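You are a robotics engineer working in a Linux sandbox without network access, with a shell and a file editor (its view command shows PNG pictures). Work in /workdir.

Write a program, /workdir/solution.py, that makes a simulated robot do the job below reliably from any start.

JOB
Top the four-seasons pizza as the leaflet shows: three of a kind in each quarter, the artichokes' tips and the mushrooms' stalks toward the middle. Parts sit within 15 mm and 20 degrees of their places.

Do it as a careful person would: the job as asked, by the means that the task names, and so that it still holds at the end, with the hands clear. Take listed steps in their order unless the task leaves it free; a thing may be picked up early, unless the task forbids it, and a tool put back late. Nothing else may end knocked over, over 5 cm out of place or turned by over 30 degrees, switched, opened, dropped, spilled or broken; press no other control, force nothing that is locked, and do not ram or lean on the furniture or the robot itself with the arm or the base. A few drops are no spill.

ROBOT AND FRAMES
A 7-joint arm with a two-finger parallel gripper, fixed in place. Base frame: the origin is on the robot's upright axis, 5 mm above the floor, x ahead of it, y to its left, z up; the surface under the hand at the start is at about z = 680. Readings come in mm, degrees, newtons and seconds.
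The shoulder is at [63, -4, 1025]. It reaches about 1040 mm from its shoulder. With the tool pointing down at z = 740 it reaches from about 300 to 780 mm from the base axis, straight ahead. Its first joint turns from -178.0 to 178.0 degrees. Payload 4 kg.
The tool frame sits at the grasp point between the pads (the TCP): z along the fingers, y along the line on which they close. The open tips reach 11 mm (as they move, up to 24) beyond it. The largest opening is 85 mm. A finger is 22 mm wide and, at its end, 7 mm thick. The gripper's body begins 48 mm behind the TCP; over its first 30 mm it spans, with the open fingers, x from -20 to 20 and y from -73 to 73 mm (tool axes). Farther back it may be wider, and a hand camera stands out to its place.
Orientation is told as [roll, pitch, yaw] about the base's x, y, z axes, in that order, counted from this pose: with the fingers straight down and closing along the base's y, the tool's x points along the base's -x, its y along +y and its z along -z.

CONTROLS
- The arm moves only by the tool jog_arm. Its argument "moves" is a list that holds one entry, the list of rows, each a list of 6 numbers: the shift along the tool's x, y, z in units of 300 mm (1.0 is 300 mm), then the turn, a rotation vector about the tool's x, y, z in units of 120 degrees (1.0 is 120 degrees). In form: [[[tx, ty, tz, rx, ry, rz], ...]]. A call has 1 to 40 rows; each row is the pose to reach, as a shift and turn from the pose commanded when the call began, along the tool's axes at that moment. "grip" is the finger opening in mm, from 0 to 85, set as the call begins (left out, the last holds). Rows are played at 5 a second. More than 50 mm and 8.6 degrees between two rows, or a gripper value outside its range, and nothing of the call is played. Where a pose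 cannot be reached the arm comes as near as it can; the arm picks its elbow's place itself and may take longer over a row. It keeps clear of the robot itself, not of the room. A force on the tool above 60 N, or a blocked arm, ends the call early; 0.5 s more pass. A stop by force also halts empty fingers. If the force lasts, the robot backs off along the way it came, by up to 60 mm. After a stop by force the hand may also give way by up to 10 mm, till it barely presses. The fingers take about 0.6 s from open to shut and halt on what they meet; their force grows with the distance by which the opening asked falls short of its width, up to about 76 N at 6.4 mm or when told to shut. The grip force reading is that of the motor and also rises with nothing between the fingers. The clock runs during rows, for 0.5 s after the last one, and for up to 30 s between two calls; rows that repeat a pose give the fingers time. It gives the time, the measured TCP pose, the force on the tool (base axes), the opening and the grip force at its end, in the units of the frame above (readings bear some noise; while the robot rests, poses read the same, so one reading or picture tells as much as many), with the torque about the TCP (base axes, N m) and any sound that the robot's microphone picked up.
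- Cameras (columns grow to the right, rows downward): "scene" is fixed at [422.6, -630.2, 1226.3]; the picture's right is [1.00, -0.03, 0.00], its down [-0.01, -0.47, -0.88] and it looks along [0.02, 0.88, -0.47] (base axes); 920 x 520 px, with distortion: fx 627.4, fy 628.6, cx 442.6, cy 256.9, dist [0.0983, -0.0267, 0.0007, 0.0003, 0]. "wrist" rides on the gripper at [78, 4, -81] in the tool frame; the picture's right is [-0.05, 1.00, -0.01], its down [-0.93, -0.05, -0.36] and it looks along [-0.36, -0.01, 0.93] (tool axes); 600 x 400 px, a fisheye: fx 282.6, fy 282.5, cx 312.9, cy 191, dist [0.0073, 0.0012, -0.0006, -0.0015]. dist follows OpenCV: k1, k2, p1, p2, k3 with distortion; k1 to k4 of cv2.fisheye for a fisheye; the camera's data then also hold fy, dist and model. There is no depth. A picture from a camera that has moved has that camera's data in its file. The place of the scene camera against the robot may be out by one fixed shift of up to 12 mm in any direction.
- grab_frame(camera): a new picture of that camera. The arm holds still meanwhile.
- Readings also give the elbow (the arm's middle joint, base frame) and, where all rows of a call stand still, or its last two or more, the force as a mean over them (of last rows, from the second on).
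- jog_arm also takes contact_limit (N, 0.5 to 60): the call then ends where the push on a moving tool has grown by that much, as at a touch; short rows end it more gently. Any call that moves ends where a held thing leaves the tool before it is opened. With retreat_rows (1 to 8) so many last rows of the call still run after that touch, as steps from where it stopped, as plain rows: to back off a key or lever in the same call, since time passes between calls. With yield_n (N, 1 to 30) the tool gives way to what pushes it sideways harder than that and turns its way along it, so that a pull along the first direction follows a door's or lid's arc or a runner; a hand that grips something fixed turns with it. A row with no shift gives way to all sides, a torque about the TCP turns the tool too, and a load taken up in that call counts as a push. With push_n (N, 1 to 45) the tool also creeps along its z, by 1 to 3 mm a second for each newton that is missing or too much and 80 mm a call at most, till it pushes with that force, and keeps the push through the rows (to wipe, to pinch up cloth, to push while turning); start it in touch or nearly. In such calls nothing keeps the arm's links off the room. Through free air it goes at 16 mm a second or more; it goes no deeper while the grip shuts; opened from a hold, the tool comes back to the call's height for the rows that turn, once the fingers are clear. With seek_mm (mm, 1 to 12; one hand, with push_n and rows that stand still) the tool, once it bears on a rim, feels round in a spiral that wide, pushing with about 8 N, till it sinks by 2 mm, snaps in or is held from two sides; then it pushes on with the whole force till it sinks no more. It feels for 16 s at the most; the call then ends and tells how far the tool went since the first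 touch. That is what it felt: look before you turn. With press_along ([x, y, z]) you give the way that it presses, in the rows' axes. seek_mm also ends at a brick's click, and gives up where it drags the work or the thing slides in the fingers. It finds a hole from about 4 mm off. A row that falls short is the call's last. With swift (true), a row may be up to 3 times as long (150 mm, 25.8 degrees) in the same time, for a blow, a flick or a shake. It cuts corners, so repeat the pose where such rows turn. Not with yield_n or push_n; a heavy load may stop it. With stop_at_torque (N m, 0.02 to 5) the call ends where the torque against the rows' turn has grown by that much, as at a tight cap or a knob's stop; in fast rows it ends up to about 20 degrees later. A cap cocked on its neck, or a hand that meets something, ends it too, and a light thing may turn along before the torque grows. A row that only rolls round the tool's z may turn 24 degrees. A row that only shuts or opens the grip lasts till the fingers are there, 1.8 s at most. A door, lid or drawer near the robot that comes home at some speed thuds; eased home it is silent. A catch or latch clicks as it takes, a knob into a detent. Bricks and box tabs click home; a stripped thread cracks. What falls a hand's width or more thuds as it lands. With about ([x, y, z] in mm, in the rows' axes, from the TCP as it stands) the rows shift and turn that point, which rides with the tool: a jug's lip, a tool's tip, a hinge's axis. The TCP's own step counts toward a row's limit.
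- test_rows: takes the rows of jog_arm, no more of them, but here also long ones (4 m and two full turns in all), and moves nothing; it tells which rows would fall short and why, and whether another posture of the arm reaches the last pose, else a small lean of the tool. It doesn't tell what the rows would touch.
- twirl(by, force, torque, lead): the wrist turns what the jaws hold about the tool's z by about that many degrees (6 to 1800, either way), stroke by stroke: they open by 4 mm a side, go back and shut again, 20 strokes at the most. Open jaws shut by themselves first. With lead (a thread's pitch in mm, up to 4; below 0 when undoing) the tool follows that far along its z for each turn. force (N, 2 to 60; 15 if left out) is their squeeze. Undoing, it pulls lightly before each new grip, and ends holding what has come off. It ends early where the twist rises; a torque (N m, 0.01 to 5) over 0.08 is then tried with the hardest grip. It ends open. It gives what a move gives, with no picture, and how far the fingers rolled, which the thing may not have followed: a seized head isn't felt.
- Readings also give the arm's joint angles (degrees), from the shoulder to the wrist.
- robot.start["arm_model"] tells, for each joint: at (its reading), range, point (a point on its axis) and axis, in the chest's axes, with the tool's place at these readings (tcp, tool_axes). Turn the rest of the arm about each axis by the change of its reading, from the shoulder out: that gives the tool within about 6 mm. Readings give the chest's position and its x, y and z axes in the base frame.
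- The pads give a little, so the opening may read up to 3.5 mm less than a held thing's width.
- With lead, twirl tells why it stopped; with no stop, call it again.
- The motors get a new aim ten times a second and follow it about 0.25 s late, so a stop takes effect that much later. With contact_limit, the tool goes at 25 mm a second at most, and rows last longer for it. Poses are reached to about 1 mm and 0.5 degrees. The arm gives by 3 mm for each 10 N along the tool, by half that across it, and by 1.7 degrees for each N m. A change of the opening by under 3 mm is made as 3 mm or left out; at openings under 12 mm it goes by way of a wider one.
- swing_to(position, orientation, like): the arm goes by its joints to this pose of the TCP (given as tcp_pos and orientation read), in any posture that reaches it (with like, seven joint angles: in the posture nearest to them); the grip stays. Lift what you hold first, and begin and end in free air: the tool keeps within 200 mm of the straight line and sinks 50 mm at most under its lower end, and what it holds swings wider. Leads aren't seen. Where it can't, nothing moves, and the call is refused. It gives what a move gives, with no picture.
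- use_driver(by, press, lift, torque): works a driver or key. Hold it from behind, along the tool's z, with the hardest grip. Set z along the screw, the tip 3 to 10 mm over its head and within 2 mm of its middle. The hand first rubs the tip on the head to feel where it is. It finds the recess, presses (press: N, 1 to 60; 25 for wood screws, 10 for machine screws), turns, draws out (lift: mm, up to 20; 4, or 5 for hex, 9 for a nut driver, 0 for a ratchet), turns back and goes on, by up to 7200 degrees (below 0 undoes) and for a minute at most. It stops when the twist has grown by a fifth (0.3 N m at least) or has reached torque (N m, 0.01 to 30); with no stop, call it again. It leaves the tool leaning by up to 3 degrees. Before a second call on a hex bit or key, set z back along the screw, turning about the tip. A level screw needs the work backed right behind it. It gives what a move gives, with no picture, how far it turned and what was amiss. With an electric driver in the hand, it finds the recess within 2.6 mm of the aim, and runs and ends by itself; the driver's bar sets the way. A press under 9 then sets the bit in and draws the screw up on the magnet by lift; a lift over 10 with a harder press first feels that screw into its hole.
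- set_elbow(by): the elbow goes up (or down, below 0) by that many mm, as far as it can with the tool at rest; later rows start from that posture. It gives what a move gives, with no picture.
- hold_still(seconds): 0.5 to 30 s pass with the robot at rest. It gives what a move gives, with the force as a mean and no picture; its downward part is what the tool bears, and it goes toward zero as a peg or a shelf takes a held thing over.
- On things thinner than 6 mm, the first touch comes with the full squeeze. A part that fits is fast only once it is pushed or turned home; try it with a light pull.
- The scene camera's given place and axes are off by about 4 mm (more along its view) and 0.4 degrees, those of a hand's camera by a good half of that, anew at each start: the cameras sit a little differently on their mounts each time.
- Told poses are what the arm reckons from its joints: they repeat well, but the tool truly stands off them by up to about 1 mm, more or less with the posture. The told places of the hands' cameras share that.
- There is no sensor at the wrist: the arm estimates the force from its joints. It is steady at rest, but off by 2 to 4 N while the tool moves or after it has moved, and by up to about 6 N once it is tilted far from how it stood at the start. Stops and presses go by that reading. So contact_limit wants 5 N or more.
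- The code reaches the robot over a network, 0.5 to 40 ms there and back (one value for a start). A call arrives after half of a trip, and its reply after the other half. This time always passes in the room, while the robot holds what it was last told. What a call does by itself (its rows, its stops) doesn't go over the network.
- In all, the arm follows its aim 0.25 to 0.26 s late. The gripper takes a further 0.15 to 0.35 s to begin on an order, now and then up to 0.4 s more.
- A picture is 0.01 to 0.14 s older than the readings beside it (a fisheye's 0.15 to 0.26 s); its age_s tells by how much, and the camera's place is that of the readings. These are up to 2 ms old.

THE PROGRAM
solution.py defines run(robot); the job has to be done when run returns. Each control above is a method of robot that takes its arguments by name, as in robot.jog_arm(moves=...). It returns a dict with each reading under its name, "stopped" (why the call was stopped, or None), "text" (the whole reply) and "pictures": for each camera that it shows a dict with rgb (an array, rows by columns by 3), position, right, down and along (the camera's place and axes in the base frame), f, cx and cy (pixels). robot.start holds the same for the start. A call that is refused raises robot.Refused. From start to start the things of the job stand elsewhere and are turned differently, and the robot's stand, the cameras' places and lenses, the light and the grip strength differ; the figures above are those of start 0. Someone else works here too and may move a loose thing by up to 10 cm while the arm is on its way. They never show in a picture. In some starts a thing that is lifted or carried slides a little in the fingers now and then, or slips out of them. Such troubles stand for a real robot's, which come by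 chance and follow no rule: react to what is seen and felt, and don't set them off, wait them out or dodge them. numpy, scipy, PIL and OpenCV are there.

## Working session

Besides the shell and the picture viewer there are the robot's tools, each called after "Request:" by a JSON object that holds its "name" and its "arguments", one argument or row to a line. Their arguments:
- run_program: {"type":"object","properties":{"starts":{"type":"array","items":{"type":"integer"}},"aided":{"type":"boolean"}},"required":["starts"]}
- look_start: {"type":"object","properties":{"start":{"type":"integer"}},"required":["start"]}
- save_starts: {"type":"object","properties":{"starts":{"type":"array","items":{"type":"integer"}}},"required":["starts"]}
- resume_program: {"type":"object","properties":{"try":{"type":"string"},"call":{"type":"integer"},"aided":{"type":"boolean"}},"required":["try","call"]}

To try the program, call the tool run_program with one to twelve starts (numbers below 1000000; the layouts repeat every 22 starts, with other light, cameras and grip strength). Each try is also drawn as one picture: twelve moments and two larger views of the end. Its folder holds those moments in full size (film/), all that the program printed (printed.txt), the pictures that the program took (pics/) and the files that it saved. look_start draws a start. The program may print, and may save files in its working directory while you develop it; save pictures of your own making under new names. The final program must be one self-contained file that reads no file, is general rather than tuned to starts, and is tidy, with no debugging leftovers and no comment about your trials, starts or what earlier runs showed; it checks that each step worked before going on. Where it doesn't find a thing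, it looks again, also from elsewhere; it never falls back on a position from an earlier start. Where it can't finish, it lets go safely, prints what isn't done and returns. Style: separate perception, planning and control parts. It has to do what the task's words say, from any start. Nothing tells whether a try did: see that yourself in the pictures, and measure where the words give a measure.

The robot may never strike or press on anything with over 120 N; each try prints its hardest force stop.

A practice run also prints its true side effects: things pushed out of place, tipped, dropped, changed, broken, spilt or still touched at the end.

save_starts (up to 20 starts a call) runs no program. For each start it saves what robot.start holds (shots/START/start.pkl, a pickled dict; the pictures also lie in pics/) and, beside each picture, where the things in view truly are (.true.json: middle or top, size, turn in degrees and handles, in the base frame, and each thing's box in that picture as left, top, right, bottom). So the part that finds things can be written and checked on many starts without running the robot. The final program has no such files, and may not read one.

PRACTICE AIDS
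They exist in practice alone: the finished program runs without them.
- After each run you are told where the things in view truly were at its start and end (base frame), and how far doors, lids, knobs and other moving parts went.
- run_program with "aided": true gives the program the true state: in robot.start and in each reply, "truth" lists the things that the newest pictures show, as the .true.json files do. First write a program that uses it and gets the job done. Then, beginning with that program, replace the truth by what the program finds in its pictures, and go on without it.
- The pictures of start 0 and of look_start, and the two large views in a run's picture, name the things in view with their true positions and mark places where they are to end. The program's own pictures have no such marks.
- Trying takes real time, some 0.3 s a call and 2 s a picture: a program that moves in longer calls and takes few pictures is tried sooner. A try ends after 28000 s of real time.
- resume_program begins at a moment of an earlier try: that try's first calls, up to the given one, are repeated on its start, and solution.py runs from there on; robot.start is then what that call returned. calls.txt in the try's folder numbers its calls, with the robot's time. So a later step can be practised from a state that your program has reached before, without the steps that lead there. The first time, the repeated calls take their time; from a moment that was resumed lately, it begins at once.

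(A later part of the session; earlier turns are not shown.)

```bash
cd /workdir; ls runs | tail -12; head -c 3000 runs/026_start100/printed.txt; wc runs/026_start100/printed.txt; ls runs/026_start100 runs/026_start100/pics | head -80
```

```text
025_start25
025_start29
025_start30
025_start34
025_start35
025_start38
026_start100
026_start101
026_start102
026_start103
026_start104
026_start105
olive: it slipped out of the fingers
olive: it wasn't where it had been seen
olive: there is no room to slide it
olive: there is no room to slide it
olive: there is no room to slide it
olive: there is no room to slide it
olive: there is no room to slide it
olive: there is no room to slide it
olive: there is no room to slide it
olive: there is no room to slide it
olive: there is no room to slide it
olive: there is no room to slide it
olive: there is no room to slide it
olive: there is no room to slide it
olive: there is no room to slide it
olive: there is no room to slide it
olive: there is no room to slide it
olive: there is no room to slide it
olive: there is no room to slide it
olive: there is no room to slide it
olive: there is no room to slide it
olive: there is no room to slide it
olive: there is no room to slide it
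olive: there is no room to slide it
olive: there is no room to slide it
olive: there is no room to slide it
olive: there is no room to slide it
olive: there is no room to slide it
olive: there is no room to slide it
olive: there is no room to slide it
olive: there is no room to slide it
olive: there is no room to slide it
olive: there is no room to slide it
olive: there is no room to slide it
olive: there is no room to slide it
olive: there is no room to slide it
olive: there is no room to slide it
olive: there is no room to slide it
olive: there is no room to slide it
olive: there is no room to slide it
olive: there is no room to slide it
olive: there is no room to slide it
olive: there is no room to slide it
olive: there is no room to slide it
olive: there is no room to slide it
olive: there is no room to slide it
olive: there is no room to slide it
olive: there is no room to slide it
olive: there is no room to slide it
olive: there is no room to slide it
olive: there is no room to slide it
olive: there is no room to slide it
olive: there is no room to slide it
olive: there is no room to slide it
olive: there is no room to slide it
olive: there is no room to slide it
olive: there is no room to slide it
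olive: there is no room to slide it
olive: there is no room to slide it
olive: there is no room to slide it
olive: there is no room to slide it
olive: there is no room to slide it
olive: there is no room to slide it
olive: there is no room to slide it
olive: there is no room to slide it
olive: there is no room to slide it
olive: there is no room to slide it
olive: there is no room to slide it
olive: there is no room to slide it
olive: there is no room to slide it
olive: there is no room to slide it
olive: there is no room to slide it
Not done: these places are empty or off: olive, olive.
  73  585 2652 runs/026_start100/printed.txt
runs/026_start100:
calls.txt
film
film.png
pics
printed.txt
solution.py

runs/026_start100/pics:
000_scene.json
000_scene.png
000_wrist.json
000_wrist.png
005_wrist.json
005_wrist.png
007_wrist.json
007_wrist.png
010_wrist.json
010_wrist.png
012_wrist.json
012_wrist.png
014_wrist.json
014_wrist.png
016_wrist.json
016_wrist.png
019_wrist.json
019_wrist.png
021_wrist.json
021_wrist.png
023_wrist.json
023_wrist.png
025_wrist.json
025_wrist.png
028_wrist.json
028_wrist.png
030_wrist.json
030_wrist.png
032_wrist.json
032_wrist.png
034_wrist.json
034_wrist.png
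037_wrist.json
037_wrist.png
039_wrist.json
039_wrist.png
041_wrist.json
041_wrist.png
043_wrist.json
043_wrist.png
046_wrist.json
046_wrist.png
048_wrist.json
048_wrist.png
050_wrist.json
050_wrist.png
052_wrist.json
052_wrist.png
055_wrist.json
055_wrist.png
057_wrist.json
057_wrist.png
059_wrist.json
059_wrist.png
061_wrist.json
061_wrist.png
064_wrist.json
064_wrist.png
066_wrist.json
066_wrist.png
068_wrist.json
068_wrist.png
070_wrist.json
070_wrist.png
073_wrist.json
073_wrist.png
075_wrist.json
075_wrist.png
077_wrist.json
077_wrist.png
079_wrist.json
```

```bash
cd /workdir; wc -l dev/src/*.py; cat dev/src/80_cook.py
```

```text
  111 dev/src/00_head.py
  221 dev/src/10_models.py
  135 dev/src/20_view.py
  117 dev/src/30_pizza.py
   81 dev/src/35_relief.py
  193 dev/src/40_parts.py
   58 dev/src/45_leaflet.py
  104 dev/src/50_arm_model.py
  121 dev/src/55_space.py
  183 dev/src/60_transfer.py
  102 dev/src/70_arm.py
  450 dev/src/80_cook.py
 1876 total
class Mishap(Exception):
    """A step didn't work out; the part has to be looked at again."""


class Unfinished(Exception):
    """The job can't go on."""


class Cook:
    """The job from start to end, and what is known about the table."""
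    ATTEMPTS = 12           # For one place in one round.
    SURVEYS = 3
    NEAT = (6.0, 10.0)      # A part that sits worse than this (mm, degrees) is set again.
    FAIR = (11.0, 16.0)     # This will do in the last check, or if it can't be set better.
    PAIR = [(0, -40), (0, 40)]
    SQUARE = [(-45, -55), (-45, 55), (65, 55), (65, -55)]

    def __init__(self, robot):
        self.arm = Arm(robot)
        self.first_view = View(robot.start["pictures"]["wrist"], self.arm.hand, self.arm.opening)
        self.reach = Reach(robot.start)
        self.space = Space(self.reach, self.first_view)
        self.side = 1 if self.arm.joints[6] > 0 else -1
        self.pizza = None
        self.places, self.parts, self.doubts = [], [], []
        self.holding = False
        self.surveys = 0

    def top_pizza(self):
        self.find_pizza()
        quarters, specks = self.read_leaflet(self.survey_table())
        views = self.remeasure_pizza(measure_pizza)
        self.pizza = quarter_turn(views, self.pizza, specks)
        self.places = [Place(kind, spot) for kind in KINDS for spot in PLACES[quarters.index(kind)]]
        for tolerance in (self.NEAT, self.FAIR, self.FAIR):
            for place in self.places:
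                self.fill(place, tolerance)
            self.inspect()
            if not self.empty_places():
                return

    def empty_places(self):
        return [place for place in self.places if not self.filled(place, self.FAIR)]

    def filled(self, place, tolerance):
        return any(place.holds(self.pizza, part, tolerance) for part in self.parts)

    # Moving

    def move(self, path, opening=None):
        """Go through poses that end in free air, where the hand stands as it was told."""
        if path is None:
            raise Mishap("there is no free way")
        arrived = self.arm.follow(path, opening)
        self.arm.commanded = self.arm.hand
        if not arrived:
            raise Mishap("a move ended early")

    def travel(self, goal, opening=None):
        if self.arm.tangled or not self.reach.allows(self.arm.commanded, SLACK - 1):
            self.untangle()
        self.move(self.space.route(self.arm.commanded, goal), opening)

    def lower(self, goal):
        """Go down to a pose, slowly at the end, or to just over what the hand meets.

        Gives the height that is left.
        """
        for limit in (TOUCH_FORCE, TOUCH_FORCE + 3):
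            height = self.arm.commanded.point[Z] - goal.point[Z]
            rises = [height] + [rise for rise in (10, 7.5, 5.5, 4, 2.5, 1.2, 0) if rise < height]
            path = [goal.shifted(rise * UP) for rise in rises]
            arrived = self.arm.follow(path, contact_limit=limit)
            left = self.arm.hand.point[Z] - goal.point[Z]
            if arrived and left < 0.9:
                return 0.0
            self.move([goal.shifted((left + 4) * UP)])
            if left < HOVER - 7:
                break
        self.move([goal.shifted((left + 0.5) * UP)])
        return left + 0.5

    def press(self, goal):
        """Go down by small steps, from over a pose to under it, till the hand presses lightly."""
        self.move([goal.shifted(rise * UP) for rise in (14, 8, 5.5)])
        pushes = []
        for rise in np.arange(4, -7.5, -0.8):
            self.arm.follow([goal.shifted(rise * UP)])
            pushes.append(self.arm.push)
            if pushes[-1] - np.median(pushes[:4]) > LIGHT_PRESS:
                return
        raise Mishap("the fingertips didn't come to rest on it")

    def rise(self):
        start = self.arm.commanded
        path = [self.reach.eased(start.shifted(rise * UP)) for rise in (3, 9, 18, HOVER + 4)]
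        if not self.arm.follow(path):
            self.move(path[-1:])
        self.arm.commanded = self.arm.hand

    def let_go(self):
        self.arm.follow([], self.arm.opening + LET_GO + 1, rest=4)
        self.holding = False

    def withdraw(self):
        """Put down what is held, where the hand is, and lift the hand clear."""
        if self.holding:
            hand = self.arm.commanded
            with contextlib.suppress(Mishap):
                self.lower(Hand(np.r_[hand.point[:2], self.space.relief.table + 28], hand.axes))
            self.let_go()
        if self.space.relief and self.arm.hand.point[Z] < self.pizza[Z] + 100:
            with contextlib.suppress(Mishap):
                self.rise()

    def untangle(self):
        """High over the table, swing a tangled arm back into its usual posture."""
        hand = self.arm.commanded
        high = np.r_[hand.point[:2], self.pizza[Z] + SURVEY_HEIGHT]
        self.arm.follow([Hand(high, hand.axes)])
        out = self.reach.outward(high)
        for lean in (30, 55, 0):
            goal = self.reach.eased(hand_at(high, out + 180, -lean * heading(out + 90)[:2]))
            if self.arm.swing(goal, self.reach.joints(goal)[0]):
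                return

    # Looking

    def look_from(self, hands):
        views = []
        for hand in hands:
            self.travel(hand)
            views.append(self.arm.look())
        return views

    def look_at(self, target, distance, offsets, toward=None):
        for away in (distance, 1.25 * distance, 1.6 * distance):
            hands = self.space.viewpoints(target, away, offsets, self.arm.hand, toward)
            if hands:
                return self.look_from(hands)
        raise Mishap("there is no room to look")

    def swing_to(self, goal):
        """Rise to a pose's height and go there, with the elbow up."""
        hand = self.arm.commanded
        self.move([self.reach.eased(hand.shifted(UP * max(0, goal.point[Z] - hand.point[Z])))])
        if not self.arm.swing(goal, self.reach.joints(goal)[0]):
            self.move(self.reach.line(self.arm.commanded, goal))
        self.arm.follow([])

    def find_pizza(self):
        view = self.first_view
        for direction in (0, 45, -45, None):
            pizza, rating = spot_pizza(view)
            if rating > SURE:
                out = self.reach.outward(pizza)
                hands = [self.space.looking_down(pizza[:3] + SURVEY_HEIGHT * UP + aside * self.side
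                                                 * heading(out + 90), out - 90 * self.side)
                         for aside in (-15, 95)]
                self.swing_to(hands[0])
                views = [self.arm.look()] + self.look_from(hands[1:])
                error = mount_error(views)
                self.arm.mount_error += error
                for view in views:
                    view.position += view.hand.axes @ error
                self.pizza, rating = measure_pizza(views)
                if rating > SURE:
                    return
            if direction is not None:
                camera = 520 * heading(direction) + (self.first_view.position[Z] + 100) * UP
                self.swing_to(self.space.looking_down(camera, direction - 90 * self.side))
                view = self.arm.look()
        raise Unfinished("the pizza wasn't found")

    def remeasure_pizza(self, measure):
        """Measure the pizza from close by, and give the pictures."""
        for distance in (270, 400):
            with contextlib.suppress(Mishap):
                views = self.look_at(self.pizza, distance, self.PAIR)
                pizza, rating = measure(views)
                if rating > SURE and abs(pizza[Z] - self.pizza[Z]) < 30:
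                    self.pizza, self.space.relief.table = pizza, pizza[Z] - SAUCE_OVER_TABLE
                    return views
        raise Unfinished("the pizza is lost from sight")

    def survey_table(self):
        """Map the tall things on the table and find the toppings that aren't known."""
        self.surveys += 1
        rows = [self.look_from(row) for row in self.space.survey(self.pizza, self.side)]
        pairs = [pair for row in rows for pair in zip(row, row[1:])]
        self.space.relief = Relief(pairs, self.pizza, self.pizza[Z] - SAUCE_OVER_TABLE)
        views = [view for row in rows for view in row]
        self.add_parts(self.sightings(views, self.pizza, 720))
        return views

    def sightings(self, views, middle, half):
        """What looks like toppings of the kinds of which too few are known."""
        like = pose_vector(*middle[:2], self.pizza[Z] - 7, 0, self.pizza[SIZE], USUAL_TALL)
        found = find_parts(views, list(filter(self.lacks, KINDS)), like, half, self.space.relief)
        return [part for part in found if self.is_new(part)]

    def lacks(self, kind):
        return sum(part.kind is kind for part in self.parts) < len(PLACES[0])

    def is_new(self, part):
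        return all(gap(part.pose, known.pose) > 14 for known in self.parts)

    def add_parts(self, found):
        """Take the likeliest of the sightings till three of each kind are known."""
        def doubted(part):
            return sum(old.kind is part.kind and gap(old.pose, part.pose) < 12
                       for old in self.doubts)

        for part in sorted(found, key=lambda part: 0.15 * doubted(part) - part.score):
            if self.lacks(part.kind) and doubted(part) < 2 and self.is_new(part):
                self.parts.append(part)

    def search_for(self, part, spots):
        """Look for a lost part round one spot after another."""
        self.parts.remove(part)
        found = []
        for spot in (np.r_[spot[:2], self.pizza[Z]] for spot in spots):
            with contextlib.suppress(Mishap):
                found += self.sightings(self.look_at(spot, 270, self.SQUARE), spot, 190)
            if any(new.kind is part.kind and new.score > SURE for new in found):
                break
        self.add_parts(found)

    def read_leaflet(self, views):
        """The kind in each quarter of the leaflet's pizza, and the specks in its sauce."""
        drawing = find_drawing(views, self.space.relief)
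        if drawing is None:
            self.side = -self.side
            drawing = find_drawing(self.survey_table(), self.space.relief)
        if drawing is None:
            raise Unfinished("the leaflet wasn't found")
        front = heading(drawing[YAW] - 90)
        for distance, steepness in ((190, 1.5), (260, 1.2)):
            toward = unit(front + steepness * UP)
            close = self.look_at(drawing, distance, [(0, 0), (10, 10)], toward)
            quarters, specks, rating = read_drawing(close, drawing)
            if rating > SURE:
                return quarters, specks
        raise Unfinished("the leaflet couldn't be read")

    def examine(self, part):
        """Measure a part from close by, and give the pictures."""
        views = self.look_at(part.pose, 185, self.PAIR)
        seen = measure_part(views, part)
        level = seen.pose[Z] - self.space.relief.table
        if seen.score < part.kind.sure + 0.07 or not -10 < level < 40:
            self.doubts.append(part)
            self.search_for(part, [part.pose])
            raise Mishap("it wasn't where it had been seen")
        part.pose, part.score = seen.pose, seen.score
        return views

    def confirm(self, part, shift, turn, earlier=()):
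        """See that a part lies about where it should; earlier pictures help to tell its level."""
        view = self.arm.look()
        seen = track(view, refine([*earlier, view], part) if earlier else part, shift, turn)
        if not shown(seen, view):
            raise Mishap("it wasn't between the fingers")
        part.pose = seen.pose

    def inspect(self):
        """Measure the pizza and all that lies on it anew."""
        before = self.pizza
        views = self.remeasure_pizza(lambda views: follow_pizza(views, before))
        frames, lost = [hand_at(pose[:3], pose[YAW]) for pose in (before, self.pizza)], []
        for part in [part for part in self.parts if on_pizza(part.pose, before)]:
            part.pose = carried(part.pose, *frames)
            seen = max((track(view, part, 6, 15) for view in views), key=lambda found: found.score)
            if seen.score < LIKELY:
                lost.append(part)
            elif gap(seen.pose, part.pose) > 3 or part.kind is not HAM:
                part.pose = seen.pose
        for part in lost:
            with contextlib.suppress(Mishap):
                self.examine(part)

    # Handling

    def fill(self, place, tolerance):
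        tried, settings, slides = [], 0, 0
        for _ in range(self.ATTEMPTS):
            if self.filled(place, tolerance if settings < 3 else self.FAIR):
                return
            try:
                part = self.choose(place)
                if part is None:
                    return
                views = self.examine(part)
                if place.holds(self.pizza, part, tolerance):
                    return
                clutter = Clutter(views, part)
                others = [other for other in self.parts if other is not part]
                transfer = plan_transfer(self.space, part, place.pose(self.pizza, part), self.pizza,
                                         others, clutter, tried)
                if (not on_pizza(part.pose, self.pizza)
                        and better_slid(part, transfer, clutter, slides, len(tried))):
                    slides += 1
                    self.slide(part, views, plan_slide(self.space, part, clutter))
                    continue
                if transfer is None:
                    part.score -= 1
                    raise Mishap("it is out of reach")
                tried.append(grasp_pose(part, *transfer.way)[0])
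                self.take(part, views, transfer)
                self.set_down(part, place, transfer.extra_turn)
                settings += 1
            except Mishap as mishap:
                print(f"{place.kind.name}: {mishap}")
                self.withdraw()

    def choose(self, place):
        """The part for a place: one astray on the pizza first, else a far one that is seen well."""
        def spare():
            return [part for part in self.parts if part.kind is place.kind
                    and not any(other.holds(self.pizza, part, self.FAIR)
                                for other in self.places if other is not place)]

        def merit(part):
            distance = gap(part.pose, self.reach.shoulder)
            return on_pizza(part.pose, self.pizza) + part.score + distance / 800

        if not spare() and self.surveys < self.SURVEYS:
            self.side = -self.side
            self.survey_table()
        return max(spare(), key=merit, default=None)

    def slide(self, part, views, plan):
        """Lay the fingertips on a part and draw it to where it is easier to take."""
        if plan is None:
            raise Mishap("there is no room to slide it")
        axes, shift = plan
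        self.travel(self.reach.eased(touch_pose(part, axes).shifted(HOVER * UP)), 50)
        self.confirm(part, 4.5, 0, views)
        self.arm.follow([], SLIDE_OPENING, rest=4)
        self.press(touch_pose(part, axes))
        start = self.arm.commanded
        self.arm.follow([start.shifted(share * shift) for share in np.linspace(0.1, 1, 10)])
        part.pose[:2] += 0.8 * (self.arm.hand.point - start.point)[:2]
        self.rise()

    def take(self, part, views, transfer):
        """Grip a part; where a finger meets the rim of its dish, grip it above the rim."""
        planned, _ = grasp_pose(part, *transfer.way)
        self.travel(self.reach.eased(planned.shifted(HOVER * UP)), transfer.opening)
        self.confirm(part, 4.5, 0, views)
        grasp, width = grasp_pose(part, *transfer.way)
        if abs(turn_between(planned, grasp)[Z]) > 18 or not self.reach.allows(grasp, SLACK):
            raise Mishap("it lay otherwise than planned for")
        # The fingers grow longer as they close, so the open ones feel ahead by that much.
        growth = tip_reach(width) - tip_reach(transfer.opening)
        left = self.lower(grasp.shifted(-growth * UP))
        if part.kind.tip_height + left > part.kind.height - 3.5:
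            raise Mishap("a finger met something beside it")
        self.move([grasp.shifted(left * UP)])
        self.confirm(part, 4.5, 0)
        self.grip(part, transfer.opening)

    def grip(self, part, opening):
        """Close lightly on a part, a little further each time, till the fingers feel it.

        They open in between, because they make no small steps.
        """
        middle, width = between_pads(part, self.arm.hand)
        for squeeze in part.kind.squeeze + 0.35 * np.arange(10):
            steady = self.arm.follow([], width - squeeze, rest=4)
            force = self.arm.feel()
            if force > (HOLDING_FORCE if steady else FELT_FORCE):
                self.holding = True
                part.pose[:3] -= middle * self.arm.hand.axes[:, 1]
                return
            self.arm.follow([], opening, rest=4)
            if not steady:
                break
        raise Mishap("the fingers closed on nothing")

    def carry(self, part, goal):
        """Carry a part to over a goal and see how it lies in the fingers. Gives the picture."""
        before = self.arm.hand
        over = self.reach.eased(hand_to_bring(part.pose, before, goal).shifted(HOVER * UP))
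        there = False
        with contextlib.suppress(Mishap):
            if before.point[Z] < self.pizza[Z] + 45:
                self.rise()
            self.travel(over)
            there = True
        part.pose = carried(part.pose, before, self.arm.hand)
        view = self.arm.look()
        seen = track_held(view, part)
        if shown(seen, view):
            part.pose = seen.pose
        elif self.arm.feel() < FELT_FORCE:
            self.holding = False
            count = int(gap(part.pose, before.point) / 260 + 1.7)
            way_back = np.linspace(part.pose[:3], before.point, count)
            self.search_for(part, way_back[::-1] if there else way_back)
            raise Mishap("it slipped out of the fingers")
        return view if there else None

    def set_down(self, part, place, extra_turn):
        inspected = False
        for _ in range(4):
            goal = place.pose(self.pizza, part) + pose_vector(yaw=extra_turn)
            view = self.carry(part, goal)
            if view is not None and (inspected or pizza_in_place(view, self.pizza)):
                break
            if view is not None:
                before, inspected = self.arm.hand, True
                self.parts.remove(part)
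                try:
                    self.inspect()
                finally:
                    part.pose = carried(part.pose, before, self.arm.hand)
                    self.parts.append(part)
        else:
            raise Mishap("its place wasn't reached")

        before = self.arm.hand
        release = hand_to_bring(part.pose, before, goal)
        fingers = release.to_world(finger_points(self.arm.opening + LET_GO + 1))
        self.lower(release.shifted(max(0.8, headroom(fingers, self.pizza)) * UP))
        part.pose = carried(part.pose, before, self.arm.hand)
        part.pose[Z] = self.pizza[Z]
        self.let_go()
        self.rise()
        try:
            self.confirm(part, 9, 15)
        except Mishap:
            self.examine(part)


def run(robot):
    cook = Cook(robot)
    try:
        cook.top_pizza()
    except (Mishap, Unfinished, robot.Refused) as trouble:
        print(f"Stopped: {trouble}.")
        with contextlib.suppress(Mishap, robot.Refused):
            cook.withdraw()
    missing = [place.kind.name for place in cook.empty_places()]
    if not cook.places:
        print("Not done: no topping is on the pizza.")
    elif missing:
        print("Not done: these places are empty or off: " + ", ".join(missing) + ".")
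    else:
        print("All twelve toppings are in their places.")
```

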